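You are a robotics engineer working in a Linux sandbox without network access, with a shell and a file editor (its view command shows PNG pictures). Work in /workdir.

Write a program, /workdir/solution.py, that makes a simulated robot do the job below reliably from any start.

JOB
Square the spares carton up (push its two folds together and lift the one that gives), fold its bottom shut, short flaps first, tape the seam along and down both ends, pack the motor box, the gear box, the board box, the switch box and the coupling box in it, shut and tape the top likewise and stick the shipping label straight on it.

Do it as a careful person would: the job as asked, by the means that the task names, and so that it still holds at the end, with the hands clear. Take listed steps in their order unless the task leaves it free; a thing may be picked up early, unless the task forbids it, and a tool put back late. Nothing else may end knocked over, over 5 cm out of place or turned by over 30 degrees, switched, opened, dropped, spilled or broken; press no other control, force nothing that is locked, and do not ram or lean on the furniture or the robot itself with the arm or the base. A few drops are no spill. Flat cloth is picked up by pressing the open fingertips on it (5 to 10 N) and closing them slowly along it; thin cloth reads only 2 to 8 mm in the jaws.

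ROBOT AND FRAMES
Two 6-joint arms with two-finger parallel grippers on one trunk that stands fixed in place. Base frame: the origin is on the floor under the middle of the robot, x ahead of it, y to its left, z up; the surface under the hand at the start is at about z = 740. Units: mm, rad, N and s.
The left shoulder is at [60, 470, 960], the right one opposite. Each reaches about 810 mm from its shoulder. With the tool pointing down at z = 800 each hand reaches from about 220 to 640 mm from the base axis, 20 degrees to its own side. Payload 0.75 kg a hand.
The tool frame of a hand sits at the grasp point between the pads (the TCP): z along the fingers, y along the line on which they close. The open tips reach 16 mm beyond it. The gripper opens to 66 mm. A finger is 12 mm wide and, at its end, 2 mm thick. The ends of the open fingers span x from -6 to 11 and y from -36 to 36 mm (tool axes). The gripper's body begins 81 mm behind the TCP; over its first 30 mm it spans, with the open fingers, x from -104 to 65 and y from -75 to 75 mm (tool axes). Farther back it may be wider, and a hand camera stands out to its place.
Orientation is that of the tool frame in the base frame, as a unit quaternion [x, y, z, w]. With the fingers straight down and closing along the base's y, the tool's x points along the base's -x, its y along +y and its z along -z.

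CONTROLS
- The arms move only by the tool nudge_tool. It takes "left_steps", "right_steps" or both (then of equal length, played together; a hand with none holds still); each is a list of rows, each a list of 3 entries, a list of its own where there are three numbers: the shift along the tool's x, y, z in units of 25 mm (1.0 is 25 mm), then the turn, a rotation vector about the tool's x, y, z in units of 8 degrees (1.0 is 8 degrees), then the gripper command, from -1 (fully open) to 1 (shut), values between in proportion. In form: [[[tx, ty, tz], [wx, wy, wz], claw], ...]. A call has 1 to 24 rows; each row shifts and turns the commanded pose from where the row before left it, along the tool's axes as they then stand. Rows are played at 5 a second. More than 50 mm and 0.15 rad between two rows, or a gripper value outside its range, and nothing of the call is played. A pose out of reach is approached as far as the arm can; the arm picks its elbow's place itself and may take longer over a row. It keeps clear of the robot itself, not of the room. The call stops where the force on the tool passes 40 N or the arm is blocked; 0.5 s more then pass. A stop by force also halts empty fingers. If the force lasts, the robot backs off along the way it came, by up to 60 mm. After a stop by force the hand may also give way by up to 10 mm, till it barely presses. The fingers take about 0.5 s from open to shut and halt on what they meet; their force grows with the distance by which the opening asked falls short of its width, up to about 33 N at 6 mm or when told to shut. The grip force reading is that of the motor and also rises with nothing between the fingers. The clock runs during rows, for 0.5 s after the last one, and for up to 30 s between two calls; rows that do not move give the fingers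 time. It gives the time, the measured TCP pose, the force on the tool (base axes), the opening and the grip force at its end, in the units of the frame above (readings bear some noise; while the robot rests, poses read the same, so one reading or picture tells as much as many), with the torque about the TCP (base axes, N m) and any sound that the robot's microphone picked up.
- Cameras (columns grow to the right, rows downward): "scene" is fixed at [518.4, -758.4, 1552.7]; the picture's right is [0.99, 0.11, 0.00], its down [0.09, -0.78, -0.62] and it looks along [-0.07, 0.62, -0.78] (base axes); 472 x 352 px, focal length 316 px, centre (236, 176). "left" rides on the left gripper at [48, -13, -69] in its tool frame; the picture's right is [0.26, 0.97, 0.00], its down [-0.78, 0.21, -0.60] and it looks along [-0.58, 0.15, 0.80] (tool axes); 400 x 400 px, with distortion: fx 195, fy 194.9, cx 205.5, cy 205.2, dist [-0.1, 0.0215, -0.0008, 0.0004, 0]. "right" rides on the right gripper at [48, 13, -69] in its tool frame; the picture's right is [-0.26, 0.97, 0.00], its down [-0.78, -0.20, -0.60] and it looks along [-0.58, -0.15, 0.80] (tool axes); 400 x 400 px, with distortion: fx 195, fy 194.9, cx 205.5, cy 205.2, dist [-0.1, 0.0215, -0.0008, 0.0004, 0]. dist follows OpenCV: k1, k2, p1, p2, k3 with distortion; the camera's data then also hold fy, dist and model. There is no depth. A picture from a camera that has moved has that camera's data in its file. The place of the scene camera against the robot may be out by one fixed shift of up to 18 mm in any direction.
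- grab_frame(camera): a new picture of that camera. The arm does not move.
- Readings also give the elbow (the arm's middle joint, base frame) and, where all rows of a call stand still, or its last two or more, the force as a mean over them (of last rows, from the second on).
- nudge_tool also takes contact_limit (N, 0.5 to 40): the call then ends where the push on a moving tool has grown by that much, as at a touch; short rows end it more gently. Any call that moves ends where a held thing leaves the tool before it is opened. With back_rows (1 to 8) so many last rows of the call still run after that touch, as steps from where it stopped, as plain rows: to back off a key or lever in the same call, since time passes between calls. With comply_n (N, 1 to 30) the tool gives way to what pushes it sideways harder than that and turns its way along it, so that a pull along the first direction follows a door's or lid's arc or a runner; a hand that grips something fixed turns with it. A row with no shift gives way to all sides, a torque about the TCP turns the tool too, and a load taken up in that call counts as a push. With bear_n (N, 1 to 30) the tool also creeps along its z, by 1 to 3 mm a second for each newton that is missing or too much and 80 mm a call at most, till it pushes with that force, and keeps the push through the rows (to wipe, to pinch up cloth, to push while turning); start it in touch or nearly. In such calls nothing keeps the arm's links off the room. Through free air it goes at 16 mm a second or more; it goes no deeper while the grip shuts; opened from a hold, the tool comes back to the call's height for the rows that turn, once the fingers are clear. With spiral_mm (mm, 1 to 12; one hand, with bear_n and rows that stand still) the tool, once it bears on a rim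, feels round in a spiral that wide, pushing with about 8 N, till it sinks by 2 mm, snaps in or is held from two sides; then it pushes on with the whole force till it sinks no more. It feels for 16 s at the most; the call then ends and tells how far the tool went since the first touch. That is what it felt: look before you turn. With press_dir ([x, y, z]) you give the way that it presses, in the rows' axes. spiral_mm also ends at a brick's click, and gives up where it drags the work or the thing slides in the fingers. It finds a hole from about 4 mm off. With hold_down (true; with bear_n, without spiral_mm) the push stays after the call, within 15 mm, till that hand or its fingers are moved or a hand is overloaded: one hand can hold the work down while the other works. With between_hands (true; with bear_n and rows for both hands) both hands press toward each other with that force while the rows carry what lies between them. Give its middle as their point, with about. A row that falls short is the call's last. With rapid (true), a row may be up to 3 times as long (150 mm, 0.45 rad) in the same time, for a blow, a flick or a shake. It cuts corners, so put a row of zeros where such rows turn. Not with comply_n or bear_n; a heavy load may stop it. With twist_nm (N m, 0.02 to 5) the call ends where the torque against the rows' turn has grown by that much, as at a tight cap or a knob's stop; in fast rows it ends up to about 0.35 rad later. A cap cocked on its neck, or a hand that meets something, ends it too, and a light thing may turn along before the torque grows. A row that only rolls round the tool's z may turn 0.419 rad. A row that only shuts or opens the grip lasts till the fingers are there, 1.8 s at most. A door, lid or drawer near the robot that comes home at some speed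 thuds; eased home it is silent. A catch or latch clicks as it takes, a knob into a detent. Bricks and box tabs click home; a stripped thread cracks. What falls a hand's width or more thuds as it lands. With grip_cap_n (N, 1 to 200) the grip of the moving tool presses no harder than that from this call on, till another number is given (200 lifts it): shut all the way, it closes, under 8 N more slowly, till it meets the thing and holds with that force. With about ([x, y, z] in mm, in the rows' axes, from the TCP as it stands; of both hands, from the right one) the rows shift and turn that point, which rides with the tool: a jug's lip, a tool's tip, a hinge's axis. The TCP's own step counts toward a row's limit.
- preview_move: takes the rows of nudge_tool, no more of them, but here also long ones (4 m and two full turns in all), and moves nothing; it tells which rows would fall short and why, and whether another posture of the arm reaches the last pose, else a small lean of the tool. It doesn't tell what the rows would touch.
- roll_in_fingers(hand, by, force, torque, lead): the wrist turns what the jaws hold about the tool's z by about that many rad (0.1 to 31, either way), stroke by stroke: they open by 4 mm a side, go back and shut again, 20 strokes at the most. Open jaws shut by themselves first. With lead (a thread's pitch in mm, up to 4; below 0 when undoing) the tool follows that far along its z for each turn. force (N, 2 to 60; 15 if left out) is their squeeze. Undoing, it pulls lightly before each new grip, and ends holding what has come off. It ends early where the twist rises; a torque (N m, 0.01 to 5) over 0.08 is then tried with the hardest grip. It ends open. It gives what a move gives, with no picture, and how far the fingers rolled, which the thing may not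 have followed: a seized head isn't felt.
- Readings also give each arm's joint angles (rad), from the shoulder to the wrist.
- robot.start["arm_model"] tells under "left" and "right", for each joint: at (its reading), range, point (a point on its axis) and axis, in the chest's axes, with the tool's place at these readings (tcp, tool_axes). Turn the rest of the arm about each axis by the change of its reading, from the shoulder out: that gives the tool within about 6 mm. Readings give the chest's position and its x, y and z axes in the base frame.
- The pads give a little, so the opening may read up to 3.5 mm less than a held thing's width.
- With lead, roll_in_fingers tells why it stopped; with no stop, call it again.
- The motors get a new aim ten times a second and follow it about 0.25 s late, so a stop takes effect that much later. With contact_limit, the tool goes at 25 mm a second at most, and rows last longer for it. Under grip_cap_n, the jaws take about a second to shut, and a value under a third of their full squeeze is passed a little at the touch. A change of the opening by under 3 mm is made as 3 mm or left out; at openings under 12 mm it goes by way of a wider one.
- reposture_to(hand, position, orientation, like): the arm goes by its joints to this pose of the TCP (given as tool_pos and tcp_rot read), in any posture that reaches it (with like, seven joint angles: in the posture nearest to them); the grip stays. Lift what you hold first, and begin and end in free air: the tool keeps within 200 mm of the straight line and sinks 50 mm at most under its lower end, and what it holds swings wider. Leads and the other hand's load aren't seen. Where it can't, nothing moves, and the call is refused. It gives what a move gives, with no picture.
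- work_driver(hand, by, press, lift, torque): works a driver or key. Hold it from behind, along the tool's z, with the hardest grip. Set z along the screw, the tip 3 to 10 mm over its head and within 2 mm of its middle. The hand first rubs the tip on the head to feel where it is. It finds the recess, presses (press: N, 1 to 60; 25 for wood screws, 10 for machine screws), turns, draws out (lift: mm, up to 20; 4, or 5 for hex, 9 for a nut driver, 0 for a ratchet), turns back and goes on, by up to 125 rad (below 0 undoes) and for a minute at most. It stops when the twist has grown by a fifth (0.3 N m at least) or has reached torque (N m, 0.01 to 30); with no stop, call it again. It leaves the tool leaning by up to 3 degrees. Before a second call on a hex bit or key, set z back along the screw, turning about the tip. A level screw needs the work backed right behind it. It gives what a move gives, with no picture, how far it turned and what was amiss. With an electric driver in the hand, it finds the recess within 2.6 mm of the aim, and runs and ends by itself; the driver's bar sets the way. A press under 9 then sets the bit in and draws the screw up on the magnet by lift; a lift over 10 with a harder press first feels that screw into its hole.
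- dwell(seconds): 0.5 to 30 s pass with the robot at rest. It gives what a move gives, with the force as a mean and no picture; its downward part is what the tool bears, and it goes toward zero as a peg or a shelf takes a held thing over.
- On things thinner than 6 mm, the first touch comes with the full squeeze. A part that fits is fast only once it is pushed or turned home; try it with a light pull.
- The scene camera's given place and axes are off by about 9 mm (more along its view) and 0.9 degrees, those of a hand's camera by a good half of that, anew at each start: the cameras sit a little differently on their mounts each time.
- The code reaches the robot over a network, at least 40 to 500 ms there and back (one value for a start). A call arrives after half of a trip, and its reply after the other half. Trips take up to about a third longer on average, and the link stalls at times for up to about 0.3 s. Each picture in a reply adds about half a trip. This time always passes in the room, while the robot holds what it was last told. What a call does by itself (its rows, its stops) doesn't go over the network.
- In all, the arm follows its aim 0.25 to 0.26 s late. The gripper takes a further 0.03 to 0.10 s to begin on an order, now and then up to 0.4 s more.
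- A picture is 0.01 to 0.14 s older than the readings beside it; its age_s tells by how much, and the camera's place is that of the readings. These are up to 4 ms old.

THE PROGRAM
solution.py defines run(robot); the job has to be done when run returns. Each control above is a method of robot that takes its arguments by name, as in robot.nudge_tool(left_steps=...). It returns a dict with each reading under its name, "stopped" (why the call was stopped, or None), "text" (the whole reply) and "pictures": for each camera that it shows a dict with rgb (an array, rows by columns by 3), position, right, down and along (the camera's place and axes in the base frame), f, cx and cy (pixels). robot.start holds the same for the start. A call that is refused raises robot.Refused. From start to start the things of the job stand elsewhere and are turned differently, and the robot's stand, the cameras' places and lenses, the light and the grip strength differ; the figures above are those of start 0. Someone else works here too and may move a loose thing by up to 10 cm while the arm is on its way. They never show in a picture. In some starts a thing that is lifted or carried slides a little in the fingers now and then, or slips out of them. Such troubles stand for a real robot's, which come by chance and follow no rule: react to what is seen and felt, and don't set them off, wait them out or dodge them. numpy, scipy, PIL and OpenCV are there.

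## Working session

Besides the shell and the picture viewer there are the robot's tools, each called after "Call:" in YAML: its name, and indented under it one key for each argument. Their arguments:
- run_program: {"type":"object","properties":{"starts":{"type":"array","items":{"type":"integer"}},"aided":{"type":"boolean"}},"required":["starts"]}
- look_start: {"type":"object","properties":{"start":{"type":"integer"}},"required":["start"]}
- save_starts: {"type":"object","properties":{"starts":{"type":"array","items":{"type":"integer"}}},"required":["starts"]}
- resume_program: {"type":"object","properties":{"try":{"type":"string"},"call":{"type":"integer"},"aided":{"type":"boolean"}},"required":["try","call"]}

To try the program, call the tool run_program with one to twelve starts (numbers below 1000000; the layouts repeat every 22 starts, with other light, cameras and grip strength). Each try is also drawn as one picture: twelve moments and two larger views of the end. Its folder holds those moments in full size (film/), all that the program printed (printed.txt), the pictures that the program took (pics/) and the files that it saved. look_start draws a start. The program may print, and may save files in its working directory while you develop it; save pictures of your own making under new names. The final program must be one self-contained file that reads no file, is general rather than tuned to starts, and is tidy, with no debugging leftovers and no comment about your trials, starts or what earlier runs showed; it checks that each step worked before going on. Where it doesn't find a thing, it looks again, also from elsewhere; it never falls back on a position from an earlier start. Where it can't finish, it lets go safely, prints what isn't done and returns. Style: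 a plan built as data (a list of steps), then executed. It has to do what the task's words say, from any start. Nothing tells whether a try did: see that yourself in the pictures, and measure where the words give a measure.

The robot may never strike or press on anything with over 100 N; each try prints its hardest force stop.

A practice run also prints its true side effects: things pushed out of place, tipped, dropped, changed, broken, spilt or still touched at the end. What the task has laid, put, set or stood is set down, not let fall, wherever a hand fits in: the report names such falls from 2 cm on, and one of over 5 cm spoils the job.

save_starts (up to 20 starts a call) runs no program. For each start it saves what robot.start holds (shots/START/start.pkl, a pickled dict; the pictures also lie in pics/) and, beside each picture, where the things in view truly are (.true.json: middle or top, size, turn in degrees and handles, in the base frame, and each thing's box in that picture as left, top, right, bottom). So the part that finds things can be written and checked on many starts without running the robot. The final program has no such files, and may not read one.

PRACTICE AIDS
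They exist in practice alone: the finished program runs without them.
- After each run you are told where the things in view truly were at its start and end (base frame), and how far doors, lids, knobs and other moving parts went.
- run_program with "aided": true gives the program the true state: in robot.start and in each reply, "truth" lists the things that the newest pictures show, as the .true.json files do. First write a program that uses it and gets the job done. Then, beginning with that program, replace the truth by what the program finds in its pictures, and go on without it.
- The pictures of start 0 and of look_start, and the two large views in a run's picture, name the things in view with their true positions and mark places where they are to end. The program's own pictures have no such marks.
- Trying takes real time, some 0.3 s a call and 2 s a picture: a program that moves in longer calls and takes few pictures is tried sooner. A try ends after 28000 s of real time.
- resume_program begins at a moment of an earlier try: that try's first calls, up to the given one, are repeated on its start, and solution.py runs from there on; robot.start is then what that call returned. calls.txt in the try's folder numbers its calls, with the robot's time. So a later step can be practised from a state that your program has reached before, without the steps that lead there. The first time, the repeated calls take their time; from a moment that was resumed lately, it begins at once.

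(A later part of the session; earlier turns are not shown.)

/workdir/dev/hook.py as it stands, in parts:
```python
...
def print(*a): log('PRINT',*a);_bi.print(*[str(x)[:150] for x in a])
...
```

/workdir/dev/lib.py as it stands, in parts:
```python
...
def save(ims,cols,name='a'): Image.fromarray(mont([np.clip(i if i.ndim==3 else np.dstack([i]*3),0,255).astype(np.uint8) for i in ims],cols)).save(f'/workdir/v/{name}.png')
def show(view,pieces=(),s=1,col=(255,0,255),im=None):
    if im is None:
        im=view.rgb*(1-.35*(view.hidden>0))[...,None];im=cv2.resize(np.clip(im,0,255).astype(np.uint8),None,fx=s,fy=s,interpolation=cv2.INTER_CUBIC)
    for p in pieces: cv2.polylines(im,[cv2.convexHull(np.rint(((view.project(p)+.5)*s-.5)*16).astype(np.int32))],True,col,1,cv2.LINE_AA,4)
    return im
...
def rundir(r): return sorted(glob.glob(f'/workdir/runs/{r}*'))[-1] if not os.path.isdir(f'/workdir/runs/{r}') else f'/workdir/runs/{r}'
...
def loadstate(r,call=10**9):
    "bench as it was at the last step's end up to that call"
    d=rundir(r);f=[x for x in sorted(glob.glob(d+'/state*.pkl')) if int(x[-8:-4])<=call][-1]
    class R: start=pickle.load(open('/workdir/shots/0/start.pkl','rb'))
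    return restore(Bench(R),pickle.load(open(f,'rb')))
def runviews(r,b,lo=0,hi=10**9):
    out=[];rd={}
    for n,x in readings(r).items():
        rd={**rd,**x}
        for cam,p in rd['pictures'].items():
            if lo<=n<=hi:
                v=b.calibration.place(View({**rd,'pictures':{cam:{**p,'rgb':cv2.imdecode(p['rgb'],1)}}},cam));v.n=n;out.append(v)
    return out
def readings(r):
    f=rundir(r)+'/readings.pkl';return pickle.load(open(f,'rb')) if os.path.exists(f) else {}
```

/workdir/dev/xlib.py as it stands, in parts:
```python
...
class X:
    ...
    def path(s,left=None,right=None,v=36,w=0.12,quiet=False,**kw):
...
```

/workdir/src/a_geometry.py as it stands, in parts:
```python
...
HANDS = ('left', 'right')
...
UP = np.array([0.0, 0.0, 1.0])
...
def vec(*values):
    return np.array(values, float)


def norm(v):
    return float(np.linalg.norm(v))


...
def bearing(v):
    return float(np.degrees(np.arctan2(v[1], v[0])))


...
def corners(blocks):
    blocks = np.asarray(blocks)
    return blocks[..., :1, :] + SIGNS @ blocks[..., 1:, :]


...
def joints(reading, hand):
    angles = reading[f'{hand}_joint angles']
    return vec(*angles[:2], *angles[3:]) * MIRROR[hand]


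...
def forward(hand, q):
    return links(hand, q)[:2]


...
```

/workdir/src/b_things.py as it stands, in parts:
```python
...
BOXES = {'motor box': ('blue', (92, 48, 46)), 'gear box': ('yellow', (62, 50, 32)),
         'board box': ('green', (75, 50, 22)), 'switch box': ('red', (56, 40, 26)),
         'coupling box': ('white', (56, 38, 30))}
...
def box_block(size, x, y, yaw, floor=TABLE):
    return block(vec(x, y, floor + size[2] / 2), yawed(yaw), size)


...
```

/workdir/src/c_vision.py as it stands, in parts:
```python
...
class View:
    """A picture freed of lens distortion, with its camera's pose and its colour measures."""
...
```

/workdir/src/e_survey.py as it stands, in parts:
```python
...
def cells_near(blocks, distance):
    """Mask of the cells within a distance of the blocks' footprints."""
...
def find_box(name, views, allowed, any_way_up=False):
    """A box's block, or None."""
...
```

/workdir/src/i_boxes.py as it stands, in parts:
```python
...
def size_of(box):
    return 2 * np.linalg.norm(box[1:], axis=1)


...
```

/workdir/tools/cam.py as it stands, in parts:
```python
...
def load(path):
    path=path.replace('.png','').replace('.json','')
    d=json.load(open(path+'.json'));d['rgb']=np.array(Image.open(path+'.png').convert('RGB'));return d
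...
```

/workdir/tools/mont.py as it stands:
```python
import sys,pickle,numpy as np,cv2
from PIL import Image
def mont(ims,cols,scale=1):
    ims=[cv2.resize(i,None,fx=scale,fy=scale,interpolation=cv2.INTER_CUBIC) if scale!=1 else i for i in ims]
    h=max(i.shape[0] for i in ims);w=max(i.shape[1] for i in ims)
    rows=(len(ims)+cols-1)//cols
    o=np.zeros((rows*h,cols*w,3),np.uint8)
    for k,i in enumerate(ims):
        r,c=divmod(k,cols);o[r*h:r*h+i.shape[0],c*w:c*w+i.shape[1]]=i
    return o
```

```bash
cd /workdir && cat > /tmp/b1.py <<'E'
import sys;sys.path.insert(0,'/workdir/dev')
from lib import *
import re
def err(box,t):
    s=size_of(box);d=box[0]-t['centre'];yaw=bearing(box[1])-t['yaw']-(0 if t['size'][0]>=t['size'][1] else 90)
    return '(%.0f,%.0f,%.0f y%.0f)'%(*d,(yaw+90)%180-90)
for s in range(12):
    r=f'102_start{s}';f=sorted(glob.glob(rundir(r)+'/state*.pkl'));b=loadstate(r,int(f[1][-8:-4]));R=readings(r)
    T={}
    for n in range(1,int(f[1][-8:-4])+1): T.update({t['name']:t for t in R[n].get('truth') or []})
    print(s,*[n[:3]+err(b.things[n][0],T[n]) for n in BOXES],'off',*[np.degrees(b.calibration.offset[h]).round(0) for h in HANDS][:0])
print(T['gear box'])
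E
python /tmp/b1.py; sed -n '/== clear/,$p' runs/102_start6/log.txt | grep -v "^MARK\|cpu" | cut -c1-190 | sed -n 18,50p
```

```text
0 mot(2,2,0 y-0) gea(1,2,0 y-0) boa(2,3,0 y1) swi(0,2,0 y1) cou(3,3,0 y-0) off
1 mot(-11,-1,0 y0) gea(-12,2,0 y0) boa(-11,1,0 y1) swi(-12,3,0 y-0) cou(-10,1,0 y-1) off
2 mot(4,-4,0 y0) gea(4,-6,0 y-1) boa(4,-3,0 y0) swi(7,-3,0 y-0) cou(5,-5,0 y-1) off
3 mot(2,-2,0 y-0) gea(2,-2,0 y-0) boa(3,-1,0 y-1) swi(3,-2,0 y0) cou(3,-1,0 y0) off
4 mot(6,-4,0 y-1) gea(3,-7,0 y-3) boa(8,-3,0 y-0) swi(8,-3,0 y-2) cou(5,-6,0 y-5) off
5 mot(-0,2,0 y-1) gea(0,0,0 y-1) boa(-0,0,0 y0) swi(-1,0,0 y-1) cou(-1,1,0 y0) off
6 mot(-2,4,0 y-0) gea(-0,7,0 y-1) boa(-2,6,0 y-1) swi(-1,5,0 y-1) cou(-6,9,0 y1) off
7 mot(-2,-0,0 y-0) gea(-2,-1,0 y-1) boa(-3,-1,0 y-1) swi(-3,-1,0 y-1) cou(-2,-1,0 y0) off
8 mot(4,-0,0 y-0) gea(3,0,0 y-0) boa(4,1,0 y1) swi(3,0,0 y1) cou(3,-0,0 y-0) off
9 mot(9,-4,0 y0) gea(9,-2,0 y0) boa(8,-4,0 y-0) swi(8,-3,0 y0) cou(10,-3,0 y0) off
10 mot(-8,-3,0 y-0) gea(-5,-7,0 y-0) boa(-6,1,0 y0) swi(-6,-3,0 y0) cou(-6,-1,0 y0) off
11 mot(6,-3,0 y-0) gea(5,1,0 y1) boa(5,-2,0 y0) swi(4,0,0 y1) cou(9,-2,0 y0) off
{'name': 'gear box', 'centre': [526.0, 237.0, 756.0], 'size': [62.0, 50.0, 32.0], 'yaw': -41.0, 'tilt': 0, 'foot_top_z': [740.0, 772.0]}
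#70 t122 set_box_down:1565 | r lag(2,2,4) r1 g38.9 F(0,0,0) est(1,-1,-2) rd17
#71 t124 grip:1153 set_box_down:1566 | r lag(3,1,2) r1 g53.8 F(0,0,0) est(0,0,-1) rd8
#72 t125 set_box_down:1568 | r lag(3,1,0) r1 g53.8 F(0,0,0) est(0,0,0) rd14
#73 t126 set_box_down:1569 | r lag(3,2,0) r1 g53.8 F(0,0,0) est(0,0,0) rd6
   boxes board box [319, -841, 751] y124.0 t0; coupling box [667, -140, 755] y-179.0 t0; gear box [361, 128, 756] y3.0 t0; motor box [464, 137, 763] y17.0 t0; switch box [423, -823, 753] y47
== clear the boxes off the work place () call 73 t126
#77 t137 take_box:1535 | r lag(3,5,17) r1 g66.0 F(0,0,0) est(2,4,-6) rd23
PRINT trouble in "clear the boxes off the work place": the fingers did not get round the gear box
#78 t140 back_off:2585 | r lag(0,0,-1) r1 g66.0 F(0,0,0) est(-1,-2,0) rd18
#82 t151 take_box:1535 | r lag(9,6,24) r2 g66.0 F(0,0,0) est(1,4,-8) rd22
PRINT trouble in "clear the boxes off the work place": the fingers did not get round the gear box
#83 t154 back_off:2585 | r lag(-1,-1,-2) r0 g66.0 F(0,0,0) est(0,-1,0) rd9
#87 t165 take_box:1535 | r lag(-1,3,7) r1 g66.0 F(0,0,0) est(-1,-2,-2) rd4
#88 t166 grip:1153 take_box:1538 | r lag(-1,3,5) r1 g64.0 F(0,0,0) est(-1,-3,-2) rd11
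#89 t168 take_box:1545 | r lag(-2,0,0) r0 g64.0 F(0,0,0) est(-1,-2,-1) rd5
#92 t179 settle:1160 bring_box:1557 | r lag(-1,2,-1) r1 g64.0 F(0,0,0) est(0,0,0) rd10
#93 t180 set_box_down:1563 | r lag(1,-1,-1) r0 g64.0 F(0,0,0) est(0,0,1) rd5
#94 t182 set_box_down:1565 | r lag(2,-2,9) r1 g61.4 F(0,0,0) est(2,-3,-5) rd20
#95 t183 grip:1153 set_box_down:1566 | r lag(1,-1,0) r1 g66.0 F(0,0,0) est(1,-2,0) rd10
#96 t184 set_box_down:1568 | r lag(0,0,0) r1 g66.0 F(0,0,0) est(1,-2,0) rd10
#97 t185 set_box_down:1569 | r lag(1,-1,1) r0 g66.0 F(0,0,0) est(0,0,0) rd6
   boxes board box [319, -841, 751] y124.0 t0; coupling box [667, -140, 755] y-179.0 t0; gear box [329, -948, 756] y-61.0 t0; motor box [464, 137, 763] y17.0 t0; switch box [423, -823, 753] 
== clear the boxes off the work place () call 97 t185
#101 t197 take_box:1535 | r lag(0,1,0) r0 g66.0 F(0,0,0) est(-1,-1,0) rd19
#102 t198 grip:1153 take_box:1538 | r lag(2,1,1) r0 g38.3 F(0,0,0) est(0,0,1) rd21
#103 t200 take_box:1545 | r lag(0,0,-1) r0 g38.3 F(0,0,0) est(-2,-1,1) rd6
#106 t208 settle:1160 bring_box:1557 | r lag(4,4,-3) r1 g36.0 F(0,0,0) est(-1,0,3) rd9
#107 t210 set_box_down:1563 | r lag(4,4,2) r0 g36.0 F(0,0,0) est(2,-2,0) rd4
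#108 t211 set_box_down:1565 | r lag(8,0,11) r1 g36.0 F(0,0,0) est(4,-5,-4) rd18
#109 t212 grip:1153 set_box_down:1566 | r lag(8,-2,8) r1 g52.1 F(0,0,0) est(-1,1,1) rd4
#110 t213 set_box_down:1568 | r lag(6,2,4) r1 g52.1 F(0,0,0) est(-1,0,1) rd13
#111 t214 set_box_down:1569 | r lag(5,3,2) r0 g52.1 F(0,0,0) est(0,0,1) rd5
   boxes board box [319, -841, 751] y124.0 t0; coupling box [485, -885, 755] y135.0 t0; gear box [329, -948, 756] y-61.0 t0; motor box [464, 137, 763] y17.0 t0; switch box [423, -823, 753] y
```

```bash
cd /workdir && cat > /tmp/b2.py <<'E'
import sys;sys.path.insert(0,'/workdir/dev')
from lib import *
cases=[]
for s in range(12):
    r=f'102_start{s}';f=sorted(glob.glob(rundir(r)+'/state*.pkl'));n1=int(f[1][-8:-4]);b=loadstate(r,n1);R=readings(r)
    T={}
    for n in range(1,n1+1): T.update({t['name']:t for t in R[n].get('truth') or []})
    off=np.median([b.things[n][0][0]-T[n]['centre'] for n in BOXES],axis=0)
    for v in runviews(r,b,n1):
        if v.camera=='scene': continue
        tip=forward(v.camera,v.joints[v.camera]+b.calibration.offset[v.camera])[0]
        for t in R[v.n]['truth']:
            if t['name'] in BOXES and t['centre'][2]<780 and norm(tip-t['centre']-UP*75)<45 and v.gaps[v.camera]>60:
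                v.colours={};cases.append((s,v.n,t,off,v,b.depth))
pickle.dump([(s,n,t,o,v.__dict__,d) for s,n,t,o,v,d in cases],open('/tmp/boxcases.pkl','wb'));print(len(cases))
E
python /tmp/b2.py; cat > /tmp/b3.py <<'E'
import sys;sys.path.insert(0,'/workdir/dev')
from lib import *
ims=[];E=[]
for s,n,t,off,vd,depth in pickle.load(open('/tmp/boxcases.pkl','rb')):
    v=View.__new__(View);v.__dict__.update(vd);name=t['name']
    tb=box_block(t['size'],*(vec(*t['centre'])+off)[:2],t['yaw'])
    box=find_box(name,[v],(depth>0)&cells_near([tb],60))
    e=None if box is None else vec(*(box[0]-tb[0])[:2],(bearing(box[1])-t['yaw']+90)%180-90)
    if e is None or norm(e[:2])>6 or abs(e[2])>4:
        print(s,n,name,v.camera,t['tilt'],e);im=show(v,[corners(tb)],1,(0,255,0));im=show(v,[] if e is None else [corners(box)],1,im=im)[40:300,110:370].copy();cv2.putText(im,f'{s}:{n}',(4,16),0,.55,(255,255,0),1);ims.append(im)
    else: E.append(e)
print(len(E),np.std(E,axis=0));ims and save(ims[:18],6)
E
python /tmp/b3.py
```

```text
120
1 90 board box right 0 None
1 130 gear box right 90 None
1 139 gear box right 90 None
2 308 motor box right 0 [-6.   1.  -0.2]
2 325 gear box right 0 [-6.3  0.3 -0.5]
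2 342 board box right 0 [-6.9 -0.  -0.5]
2 359 switch box right 0 [-6.4 -0.2 -0. ]
2 376 coupling box right 0 [-6.7  0.9 -0.1]
5 343 board box right 0 None
5 349 board box right 0 None
6 113 motor box left 0 None
6 120 motor box left 0 None
6 126 motor box left 0 None
10 61 gear box right 0 [-1.3  6.3 -0.6]
10 75 switch box right 0 [-1.8  6.6 -0. ]
10 89 coupling box right 0 [-2.   6.3  0.2]
10 103 board box right 0 [-0.3  7.1 -0.1]
10 404 coupling box right 0 [ 3.8  4.7 -0.2]
102 [1.7 1.7 0.4]
```

View /workdir/v/a.png

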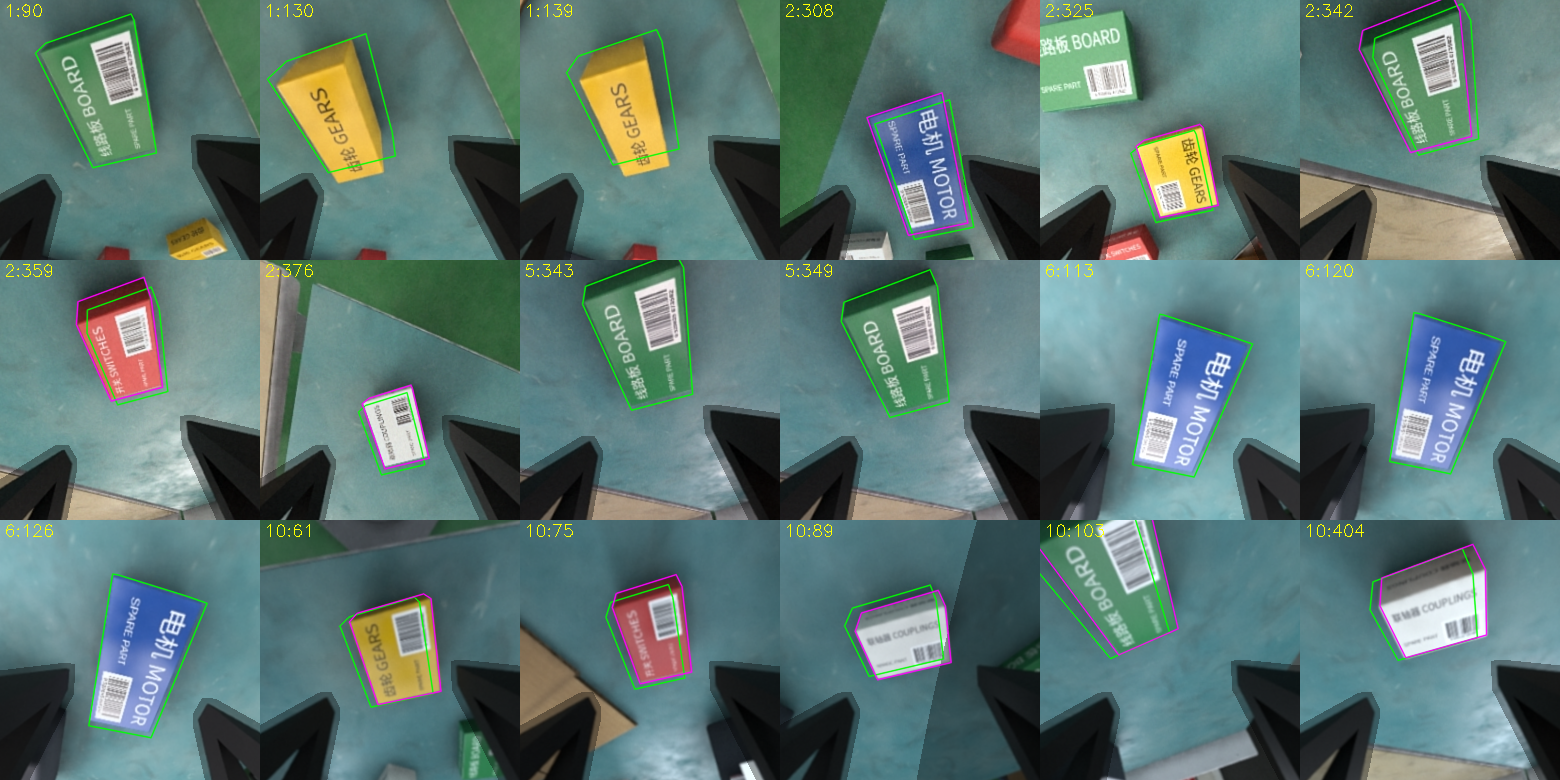

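```bash
cd /workdir && ls && wc -l src/*.py && ls runs | tail -20
```

```text
dev
pics
runs
shots
solution.py
src
start0
tools
v
   301 src/a_geometry.py
   155 src/b_things.py
   225 src/c_vision.py
   133 src/d_calibration.py
   160 src/e_survey.py
   268 src/f_arms.py
   121 src/g_bench.py
    90 src/h_prepare.py
   188 src/i_boxes.py
   205 src/j_erect.py
   194 src/k_closing.py
   196 src/l_taping.py
    60 src/m_flip.py
    48 src/n_packing.py
   167 src/o_label.py
    60 src/y_site.py
    70 src/z_plan.py
  2641 total
094_start0
095_start0
096_start0
097_start0
098_start0
099_start0
100_start0
101_start0
102_start0
102_start1
102_start10
102_start11
102_start2
102_start3
102_start4
102_start5
102_start6
102_start7
102_start8
102_start9
```

```bash
cd /workdir && cat src/a_*.py src/b_*.py
```

```text
"""Erect, tape, pack, close and label the spares carton with two arms.

Lengths are in mm. Joint angles are in rad, all other angles in degrees.
A pose is (position, axes), with the frame's axes as the columns of a matrix.
"""
import copy
import itertools
from dataclasses import dataclass, replace

import cv2
import numpy as np
from scipy.ndimage import map_coordinates, uniform_filter1d
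from scipy.optimize import least_squares
from scipy.spatial.transform import Rotation

HANDS = ('left', 'right')
OTHER = {'left': 'right', 'right': 'left'}
TABLE = 740.0
UP = np.array([0.0, 0.0, 1.0])
SIGNS = np.array(list(itertools.product((-1.0, 1.0), repeat=3)))
LATTICE = np.array(list(itertools.product((-1.0, 0.0, 1.0), repeat=3)))


class Failed(Exception):
    """A step did not have the result it should have."""


class Slipped(Failed):
    """A held thing has left the fingers."""


# ---------------------------------------------------------------- geometry

def vec(*values):
    return np.array(values, float)


def norm(v):
    return float(np.linalg.norm(v))


def unit(v):
    return np.asarray(v, float) / norm(v)


def cross(a, b):
    return vec(a[1] * b[2] - a[2] * b[1], a[2] * b[0] - a[0] * b[2], a[0] * b[1] - a[1] * b[0])


def sin(degrees):
    return np.sin(np.radians(degrees))


def cos(degrees):
    return np.cos(np.radians(degrees))


def heading(yaw, dip=0.0):
    """Unit vector along the compass angle yaw, pointing down by dip."""
    return vec(cos(yaw) * cos(dip), sin(yaw) * cos(dip), -sin(dip))


def bearing(v):
    return float(np.degrees(np.arctan2(v[1], v[0])))


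def ramp(value, zero, one):
    return np.clip((value - zero) / (one - zero), 0, 1)


def turn(axis, rad):
    """Rotation about coordinate axis 0, 1 or 2; rad may be an array."""
    i, j = (axis + 1) % 3, (axis + 2) % 3
    m = np.zeros(np.shape(rad) + (3, 3))
    m[..., axis, axis] = 1
    m[..., i, i] = m[..., j, j] = np.cos(rad)
    m[..., j, i] = np.sin(rad)
    m[..., i, j] = -m[..., j, i]
    return m


def yawed(yaw):
    return turn(2, np.radians(yaw))


def spin(rotation_vector):
    return cv2.Rodrigues(np.array(rotation_vector, float))[0]


def spin_of(axes):
    return Rotation.from_matrix(axes).as_rotvec()


def axes_zx(z, x):
    z = unit(z)
    x = unit(x - z * (x @ z))
    return np.column_stack([x, cross(z, x), z])


def axes_zy(z, y):
    z = unit(z)
    y = unit(y - z * (y @ z))
    return np.column_stack([cross(y, z), y, z])


def compose(a, b):
    return a[0] + a[1] @ b[0], a[1] @ b[1]


def invert(a):
    return -a[1].T @ a[0], a[1].T


def shifted(pose, shift):
    return (pose[0] + shift,) + tuple(pose[1:])


def between(a, b, stride, swing):
    """Poses from a (left out) to b, at most stride mm and swing rad apart."""
    return blend(a, b, step_count(a, b, stride, swing))


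def step_count(a, b, stride, swing):
    need = max(norm(b[0] - a[0]) / stride, norm(spin_of(a[1].T @ b[1])) / swing)
    return max(1, int(np.ceil(need - 1e-6)))


def blend(a, b, count):
    twist = spin_of(a[1].T @ b[1])
    return [(a[0] + (b[0] - a[0]) * t, a[1] @ spin(twist * t))
            for t in np.arange(1, count + 1) / count]


def block(centre, axes, size):
    """A cuboid as four rows: its centre and its three half edges."""
    return np.vstack([centre, (axes * np.asarray(size, float) / 2).T])


def corners(blocks):
    blocks = np.asarray(blocks)
    return blocks[..., :1, :] + SIGNS @ blocks[..., 1:, :]


def room_to_blocks(balls, blocks):
    """Distance of each ball (x, y, z, radius) from the nearest block."""
    blocks = np.asarray(blocks)
    half = np.linalg.norm(blocks[:, 1:], axis=2)
    edges = blocks[:, 1:] / half[..., None]
    along = (balls[..., :3] @ edges.reshape(-1, 3).T).reshape(balls.shape[:-1] + half.shape)
    out = np.abs(along - np.einsum('nij,nj->ni', edges, blocks[:, 0])) - half
    distance = np.linalg.norm(np.maximum(out, 0), axis=-1) + np.minimum(out.max(-1), 0)
    return distance.min(-1) - balls[..., 3]


def room_between(blocks, others):
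    """Distance between two sets of blocks, going by points spread over them."""
    def spread(parts):
        points = np.asarray(parts)[:, :1] + LATTICE @ np.asarray(parts)[:, 1:]
        return np.insert(points.reshape(-1, 3), 3, 0, axis=1)
    return min(room_to_blocks(spread(blocks), others).min(),
               room_to_blocks(spread(others), blocks).min())


def room_to_balls(balls, others):
    """Distance of each ball from the nearest of the other balls."""
    a, b = balls[..., :3], others[:, :3]
    square = (a * a).sum(-1)[..., None] + (b * b).sum(-1) - 2 * a @ b.T
    return (np.sqrt(np.maximum(square, 0)) - others[:, 3]).min(-1) - balls[..., 3]


# -------------------------------------------------------------- kinematics

SHOULDER = {'left': vec(60, 470, 960), 'right': vec(60, -470, 960)}
MIRROR = {'left': vec(-1, 1, 1, -1, 1, -1), 'right': np.ones(6)}
CAMERA = {'left': vec(48, -13, -69), 'right': vec(48, 13, -69)}
UPPER_ARM, FOREARM, HAND_LENGTH, CRANK = 305.9, 300.0, 199.7, 0.1974
REACH = 600.0
LOWEST = vec(-3.054, -1.815, 0.035, -3.054, -1.833, -3.054)
HIGHEST = vec(3.054, 1.222, 3.107, 3.054, 2.199, 3.054)
TOOL_IN_WRIST = np.array([[0, 0, 1.0], [0, 1, 0], [-1, 0, 0]])
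OPEN, SHUT = 66.0, 0.0
TIP = 16.0
FINGER_SHAPE = vec(-1.6, 8.3, 0, 2, -24.8, 21.4, 6.4, 29.4)
PLATFORM = block(vec(-120, 0, 783), np.eye(3), (600, 1400, 100))


def joints(reading, hand):
    angles = reading[f'{hand}_joint angles']
    return vec(*angles[:2], *angles[3:]) * MIRROR[hand]


def links(hand, q):
    """Tool position and axes, elbow, wrist and joint axes; q may be a stack of postures."""
    q = np.asarray(q, float)
    waist = turn(2, q[..., 0])
    elbow = SHOULDER[hand] + (waist @ turn(1, q[..., 1] + CRANK))[..., 2] * UPPER_ARM
    forearm = waist @ turn(1, q[..., 1] + q[..., 2] - np.pi / 2)
    wrist = elbow + forearm[..., 0] * FOREARM
    rolled = forearm @ turn(0, q[..., 3])
    axes = rolled @ turn(1, q[..., 4]) @ turn(0, q[..., 5]) @ TOOL_IN_WRIST
    hinges = (waist[..., 2], waist[..., 1], waist[..., 1], forearm[..., 0], rolled[..., 1],
              axes[..., 2])
    return wrist + axes[..., 2] * HAND_LENGTH, axes, elbow, wrist, hinges


def forward(hand, q):
    return links(hand, q)[:2]


def inverse(hand, pose, flipped):
    """Joint angles for a tool pose, and how far the wrist is from the shoulder."""
    wrist = pose[0] - pose[1][:, 2] * HAND_LENGTH - SHOULDER[hand]
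    span = norm(wrist)
    length = np.clip(span, 20, UPPER_ARM + FOREARM - 1e-6)
    slope = np.arctan2(np.hypot(wrist[0], wrist[1]), wrist[2])
    inner = np.arccos((UPPER_ARM ** 2 + length ** 2 - FOREARM ** 2) / (2 * UPPER_ARM * length))
    outer = np.arccos((FOREARM ** 2 + length ** 2 - UPPER_ARM ** 2) / (2 * FOREARM * length))
    waist, shoulder = np.arctan2(wrist[1], wrist[0]), slope - inner - CRANK
    elbow = slope + outer - shoulder
    rest = (turn(2, waist) @ turn(1, shoulder + elbow - np.pi / 2)).T @ pose[1] @ TOOL_IN_WRIST.T
    side = -1 if flipped else 1
    bend = side * np.arccos(np.clip(rest[0, 0], -1, 1))
    roll = np.arctan2(side * rest[1, 0], -side * rest[2, 0])
    twist = np.arctan2(side * rest[0, 1], side * rest[0, 2])
    return vec(waist, shoulder, elbow, roll, bend, twist), span


def follow(hand, poses, flipped, offset):
    """Postures along straight moves through the poses, and about how many mm they have to spare."""
    fine = [poses[0]] + [p for a, b in zip(poses, poses[1:]) for p in between(a, b, 30, 0.15)]
    path, spans = zip(*(inverse(hand, pose, flipped) for pose in fine))
    path = np.array(path)
    jump = np.abs(np.diff(path, axis=0)).max(initial=0)
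    read = path - offset
    spare = min((read - LOWEST).min() - 0.03, (HIGHEST - read).min() - 0.03,
                np.abs(read[:, 4]).min() - 0.12, 0.8 - jump)
    return path, min(spare * 200, REACH - max(spans))


def joint_torques(hand, q, forces):
    """Joint torques (N m) of forces given as (point, force, number of joints that bear it)."""
    _, _, elbow, wrist, hinges = links(hand, q)
    pivots = [SHOULDER[hand]] * 2 + [elbow] + [wrist] * 3
    torque = np.zeros(6)
    for point, force, count in forces:
        for j in range(count):
            torque[j] += cross(point - pivots[j], force) @ hinges[j] / 1000
    return torque


def hand_balls(hand, gap):
    """The gripper as balls in its tool frame; the first FINGER_BALLS are the fingers."""
    balls = []
    for z, side in itertools.product((13, 4, -6, -18, -32, -46, -62), (-1, 1)):
        share = min(1, (TIP - z) / 64)
        radius = 1 + 10 * share
        spread = (6 + 22 * share if z > -55 else 19) - radius
        balls += [(x + 1, side * (gap / 2 + 6 * share + radius), z, radius + 1)
                  for x in (-spread, 0, spread)]
    balls += [(x, y, -91, 15) for x in (-7, 7) for y in np.linspace(-63, 63, 7)]
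    balls += [(-8, 0, -122, 28), (-8, 0, -150, 28), (0, 0, -180, 26), (0, 0, -200, 28),
              (-45, 0, -115, 20), (-62, 0, -110, 21), (-82, 0, -107, 27),
              (30, CAMERA[hand][1], -84, 9), (49, CAMERA[hand][1], -75, 14)]
    return np.array(balls, float)


FINGER_BALLS = 42
FOREARM_BALLS = np.array([(0.12, 36), (0.25, 38), (0.38, 30), (0.5, 26), (0.62, 26), (0.75, 30),
                          (0.88, 36), (1, 40)])
UPPER_ARM_BALLS = np.array([(0.15, 36), (0.3, 36), (0.45, 36), (0.6, 36), (0.75, 36), (0.9, 40)])


def arm_balls(hand, q, on_tool):
    """The whole arm as balls in the base frame, beginning with the balls on_tool."""
    position, axes, elbow, wrist, _ = (np.asarray(part) for part in links(hand, q))
    centres = [position[..., None, :] + on_tool[:, :3] @ np.swapaxes(axes, -1, -2)]
    for start, end, balls in ((wrist, elbow, FOREARM_BALLS),
                              (elbow, SHOULDER[hand], UPPER_ARM_BALLS)):
        centres.append(start[..., None, :] + balls[:, :1] * (end - start)[..., None, :])
    centres = np.concatenate(centres, axis=-2)
    radii = np.concatenate([on_tool[:, 3], FOREARM_BALLS[:, 1], UPPER_ARM_BALLS[:, 1]])
    radii = np.broadcast_to(radii[:, None], centres.shape[:-1] + (1,))
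    return np.concatenate([centres, radii], axis=-1)


def touching(point, normal, axes, gap, across=0.0):
    """Waypoint that sets the fingers' end (across: along the jaws' line) on a face."""
    corner = np.interp(axes[:, 0] @ normal, (-0.2, 0.2), FINGER_SHAPE[1::-1])
    return point - axes @ vec(corner, across, TIP), axes, gap


def pushing(waypoint, force):
    return tuple(waypoint[:3]) + (force,)


def force_of(waypoint):
    return waypoint[3] if len(waypoint) > 3 else np.zeros(3)


def drawn_back(waypoint, distance, gap):
    return waypoint[0] - waypoint[1][:, 2] * distance, waypoint[1], gap


# ------------------------------------------------------------------ things

BOXES = {'motor box': ('blue', (92, 48, 46)), 'gear box': ('yellow', (62, 50, 32)),
         'board box': ('green', (75, 50, 22)), 'switch box': ('red', (56, 40, 26)),
         'coupling box': ('white', (56, 38, 30))}
LENGTH, WIDTH, BOARD, FLAP = 240.0, 170.0, 4.0, 86.0
LONG_CREASE, SHORT_CREASE = 50.5, 46.5
SIDES = ('left', 'right', 'front', 'back')
FEEDER_SIZE, LABEL_SIZE, LABEL_AHEAD = (118, 120, 75), (114, 76), 25.0


@dataclass
class Carton:
    """The carton as a tube with a flap at either end of each wall.

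    Its axes run toward the left (short) wall, toward the front (long) wall and along the tube,
    toward the upper flaps. The flaps' angles are in the order of SIDES; 90 is shut.
    """
    centre: np.ndarray
    axes: np.ndarray
    opening: float = 90.0
    upper: tuple = (0, 0, 0, 0)
    lower: tuple = (0, 0, 0, 0)

    @classmethod
    def lying(cls, x, y, yaw, opening):
        """Lying on the long wall whose middle is at (x, y); yaw points to its left."""
        left = heading(yaw)
        rise = UP * sin(opening) - left * cos(opening)
        centre = vec(x, y, TABLE + BOARD) + rise * WIDTH / 2
        return cls(centre, np.column_stack([left, -UP, cross(UP, left)]), opening)

    @classmethod
    def standing(cls, x, y, yaw, opening=90.0, upper=(0, 0, 0, 0), shut_below=False):
        height = LONG_CREASE + (1 if shut_below else FLAP + 1)
        return cls(vec(x, y, TABLE + height), yawed(yaw), opening, tuple(upper),
                   (90 * shut_below,) * 4)

    @property
    def yaw(self):
        return bearing(self.axes[:, 0])

    @property
    def shut_below(self):
        return any(self.lower)

    def wall(self, side):
        """Middle of a wall's inner face, its outward normal, direction, length and half height."""
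        left, front, _ = self.axes.T
        across = front * sin(self.opening) + left * cos(self.opening)
        if side in ('left', 'right'):
            sign = 1 if side == 'left' else -1
            outward = sign * (left * sin(self.opening) - front * cos(self.opening))
            return self.centre + sign * left * LENGTH / 2, outward, across, WIDTH, SHORT_CREASE
        sign = 1 if side == 'front' else -1
        return self.centre + sign * across * WIDTH / 2, sign * front, left, LENGTH, LONG_CREASE

    def blocks(self):
        """The four walls, then the upper and the lower flaps."""
        walls, flaps, axis = [], {1: [], -1: []}, self.axes[:, 2]
        for side, upper, lower in zip(SIDES, self.upper, self.lower):
            middle, outward, along, length, half = self.wall(side)
            walls.append([middle + outward * BOARD / 2, along * length / 2, axis * half,
                          outward * BOARD / 2])
            for end, angle in ((1, upper), (-1, lower)):
                radial = end * axis * cos(angle) - outward * sin(angle)
                face = outward * cos(angle) + end * axis * sin(angle)
                crease = middle + outward * BOARD / 2 + end * axis * (half - sin(angle))
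                flaps[end].append([crease + radial * FLAP / 2, along * (length / 2 - 3),
                                   radial * FLAP / 2, face * BOARD / 2])
        return np.array(walls + flaps[1] + flaps[-1])

    def opened(self, opening):
        """The same tube with another opening and its back wall where it is."""
        other = replace(self, opening=opening)
        return replace(other, centre=self.centre + self.wall('back')[0] - other.wall('back')[0])

    def folded(self, **angles):
        return replace(self, upper=tuple(angles.get(s, a) for s, a in zip(SIDES, self.upper)))

    def at(self, left, front, above):
        """A point given along the carton's axes, from the middle of its shut upper face."""
        return self.centre + self.axes @ vec(left, front, above + LONG_CREASE + 1)

    def flap(self, side, angle, along, radius):
        """A point inside an upper flap, with the flap's radial, normal and crease directions."""
        middle, outward, crease, _, half = self.wall(side)
        axis = self.axes[:, 2]
        radial = axis * cos(angle) - outward * sin(angle)
        point = middle + outward * BOARD / 2 + axis * half + crease * along + radial * radius
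        return point, radial, outward * cos(angle) + axis * sin(angle), crease

    def pinch(self, side, angle, along, lean, gap=SHUT, radius=70):
        """Waypoint that holds a flap by its faces; the hand leans along the crease."""
        point, radial, _, crease = self.flap(side, angle, along, radius)
        return point, axes_zx(-radial * cos(lean) - crease * sin(lean), crease), gap

    def press(self, side, angle, along, radius, axes, gap=SHUT, across=0.0):
        """Waypoint with a fingertip that holds a flap at a fold angle against its spring."""
        point, radial, normal, _ = self.flap(side, angle, along, radius)
        spring = self.wall(side)[3] * (0.65 + 0.006 * angle) / radius * (angle >= 0)
        return pushing(touching(point + normal * BOARD / 2, normal, axes, gap, across),
                       -spring * (normal + 0.4 * cos(angle) * radial))

    def stroke(self, side, angle, along, lean, tilt, gap, radius=56, finger=1):
        """Waypoint with the hand as in a pinch at angle tilt and one fingertip on the flap.

        finger is 1 for the one that such a pinch has outside the flap, -1 for the other.
        """
        axes = self.pinch(side, tilt, along, lean)[1]
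        outer = np.sign(axes[:, 1] @ self.flap(side, tilt, along, radius)[2])
        return self.press(side, angle, along, radius, axes, gap, finger * outer * gap / 2)


def box_block(size, x, y, yaw, floor=TABLE):
    return block(vec(x, y, floor + size[2] / 2), yawed(yaw), size)


def label_block(x, y, yaw):
    """The label on its feeder; yaw points from the free end to the feeder's back."""
    return box_block(LABEL_SIZE + (0.4,), x, y, yaw, TABLE + FEEDER_SIZE[2])


def feeder_block(x, y, yaw):
    return box_block(FEEDER_SIZE, *(vec(x, y, 0) + heading(yaw) * LABEL_AHEAD)[:2], yaw)


# The tape gun's frame: x from the handle to the roller, z along the roll's axle.
GUN_HEIGHT = 29.0
ROLL, ROLLER = vec(38, 7.5, 0), vec(141.5, -50.5, 0)
HANDLE = block(vec(-89, -17, 0), np.eye(3), (128, 22, 32))
ROUNDED_HANDLE = np.array([HANDLE[0] + vec(64, 4 + 7 * cos(a), 9 + 7 * sin(a)) * signs
                           for a in (0, 45, 90) for signs in itertools.product((-1, 1), repeat=3)])
HUB = np.array([ROLL + heading(a) * 37 + UP * 26 for a in range(0, 360, 15)])
GUN_BALLS = np.array(
    [(*ROLLER[:2], z, 12) for z in (-14, 0, 14)]
    + [(*(ROLL + heading(a) * 40)[:2], z, 15) for a in range(0, 360, 30) for z in (-12, 12)]
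    + [(x, -17, 0, 16) for x in np.linspace(-140, -30, 7)]
    + [(x, y, z, 10) for x, y in ((128, -22), (110, -35), (110, -10)) for z in (-18, 18)], float)


def gun_lying(x, y, yaw):
    return vec(x, y, TABLE + GUN_HEIGHT), yawed(yaw)


def gun_red_parts(pose):
    return [pose[0] + part @ pose[1].T for part in (ROUNDED_HANDLE, HUB)]


def gun_blocks(pose):
    parts = (HANDLE, block(ROLL, np.eye(3), (110, 110, 58)),
             block(vec(122, -32, 0), np.eye(3), (64, 62, 58)))
    return [np.vstack([pose[0] + pose[1] @ part[0], part[1:] @ pose[1].T]) for part in parts]
```

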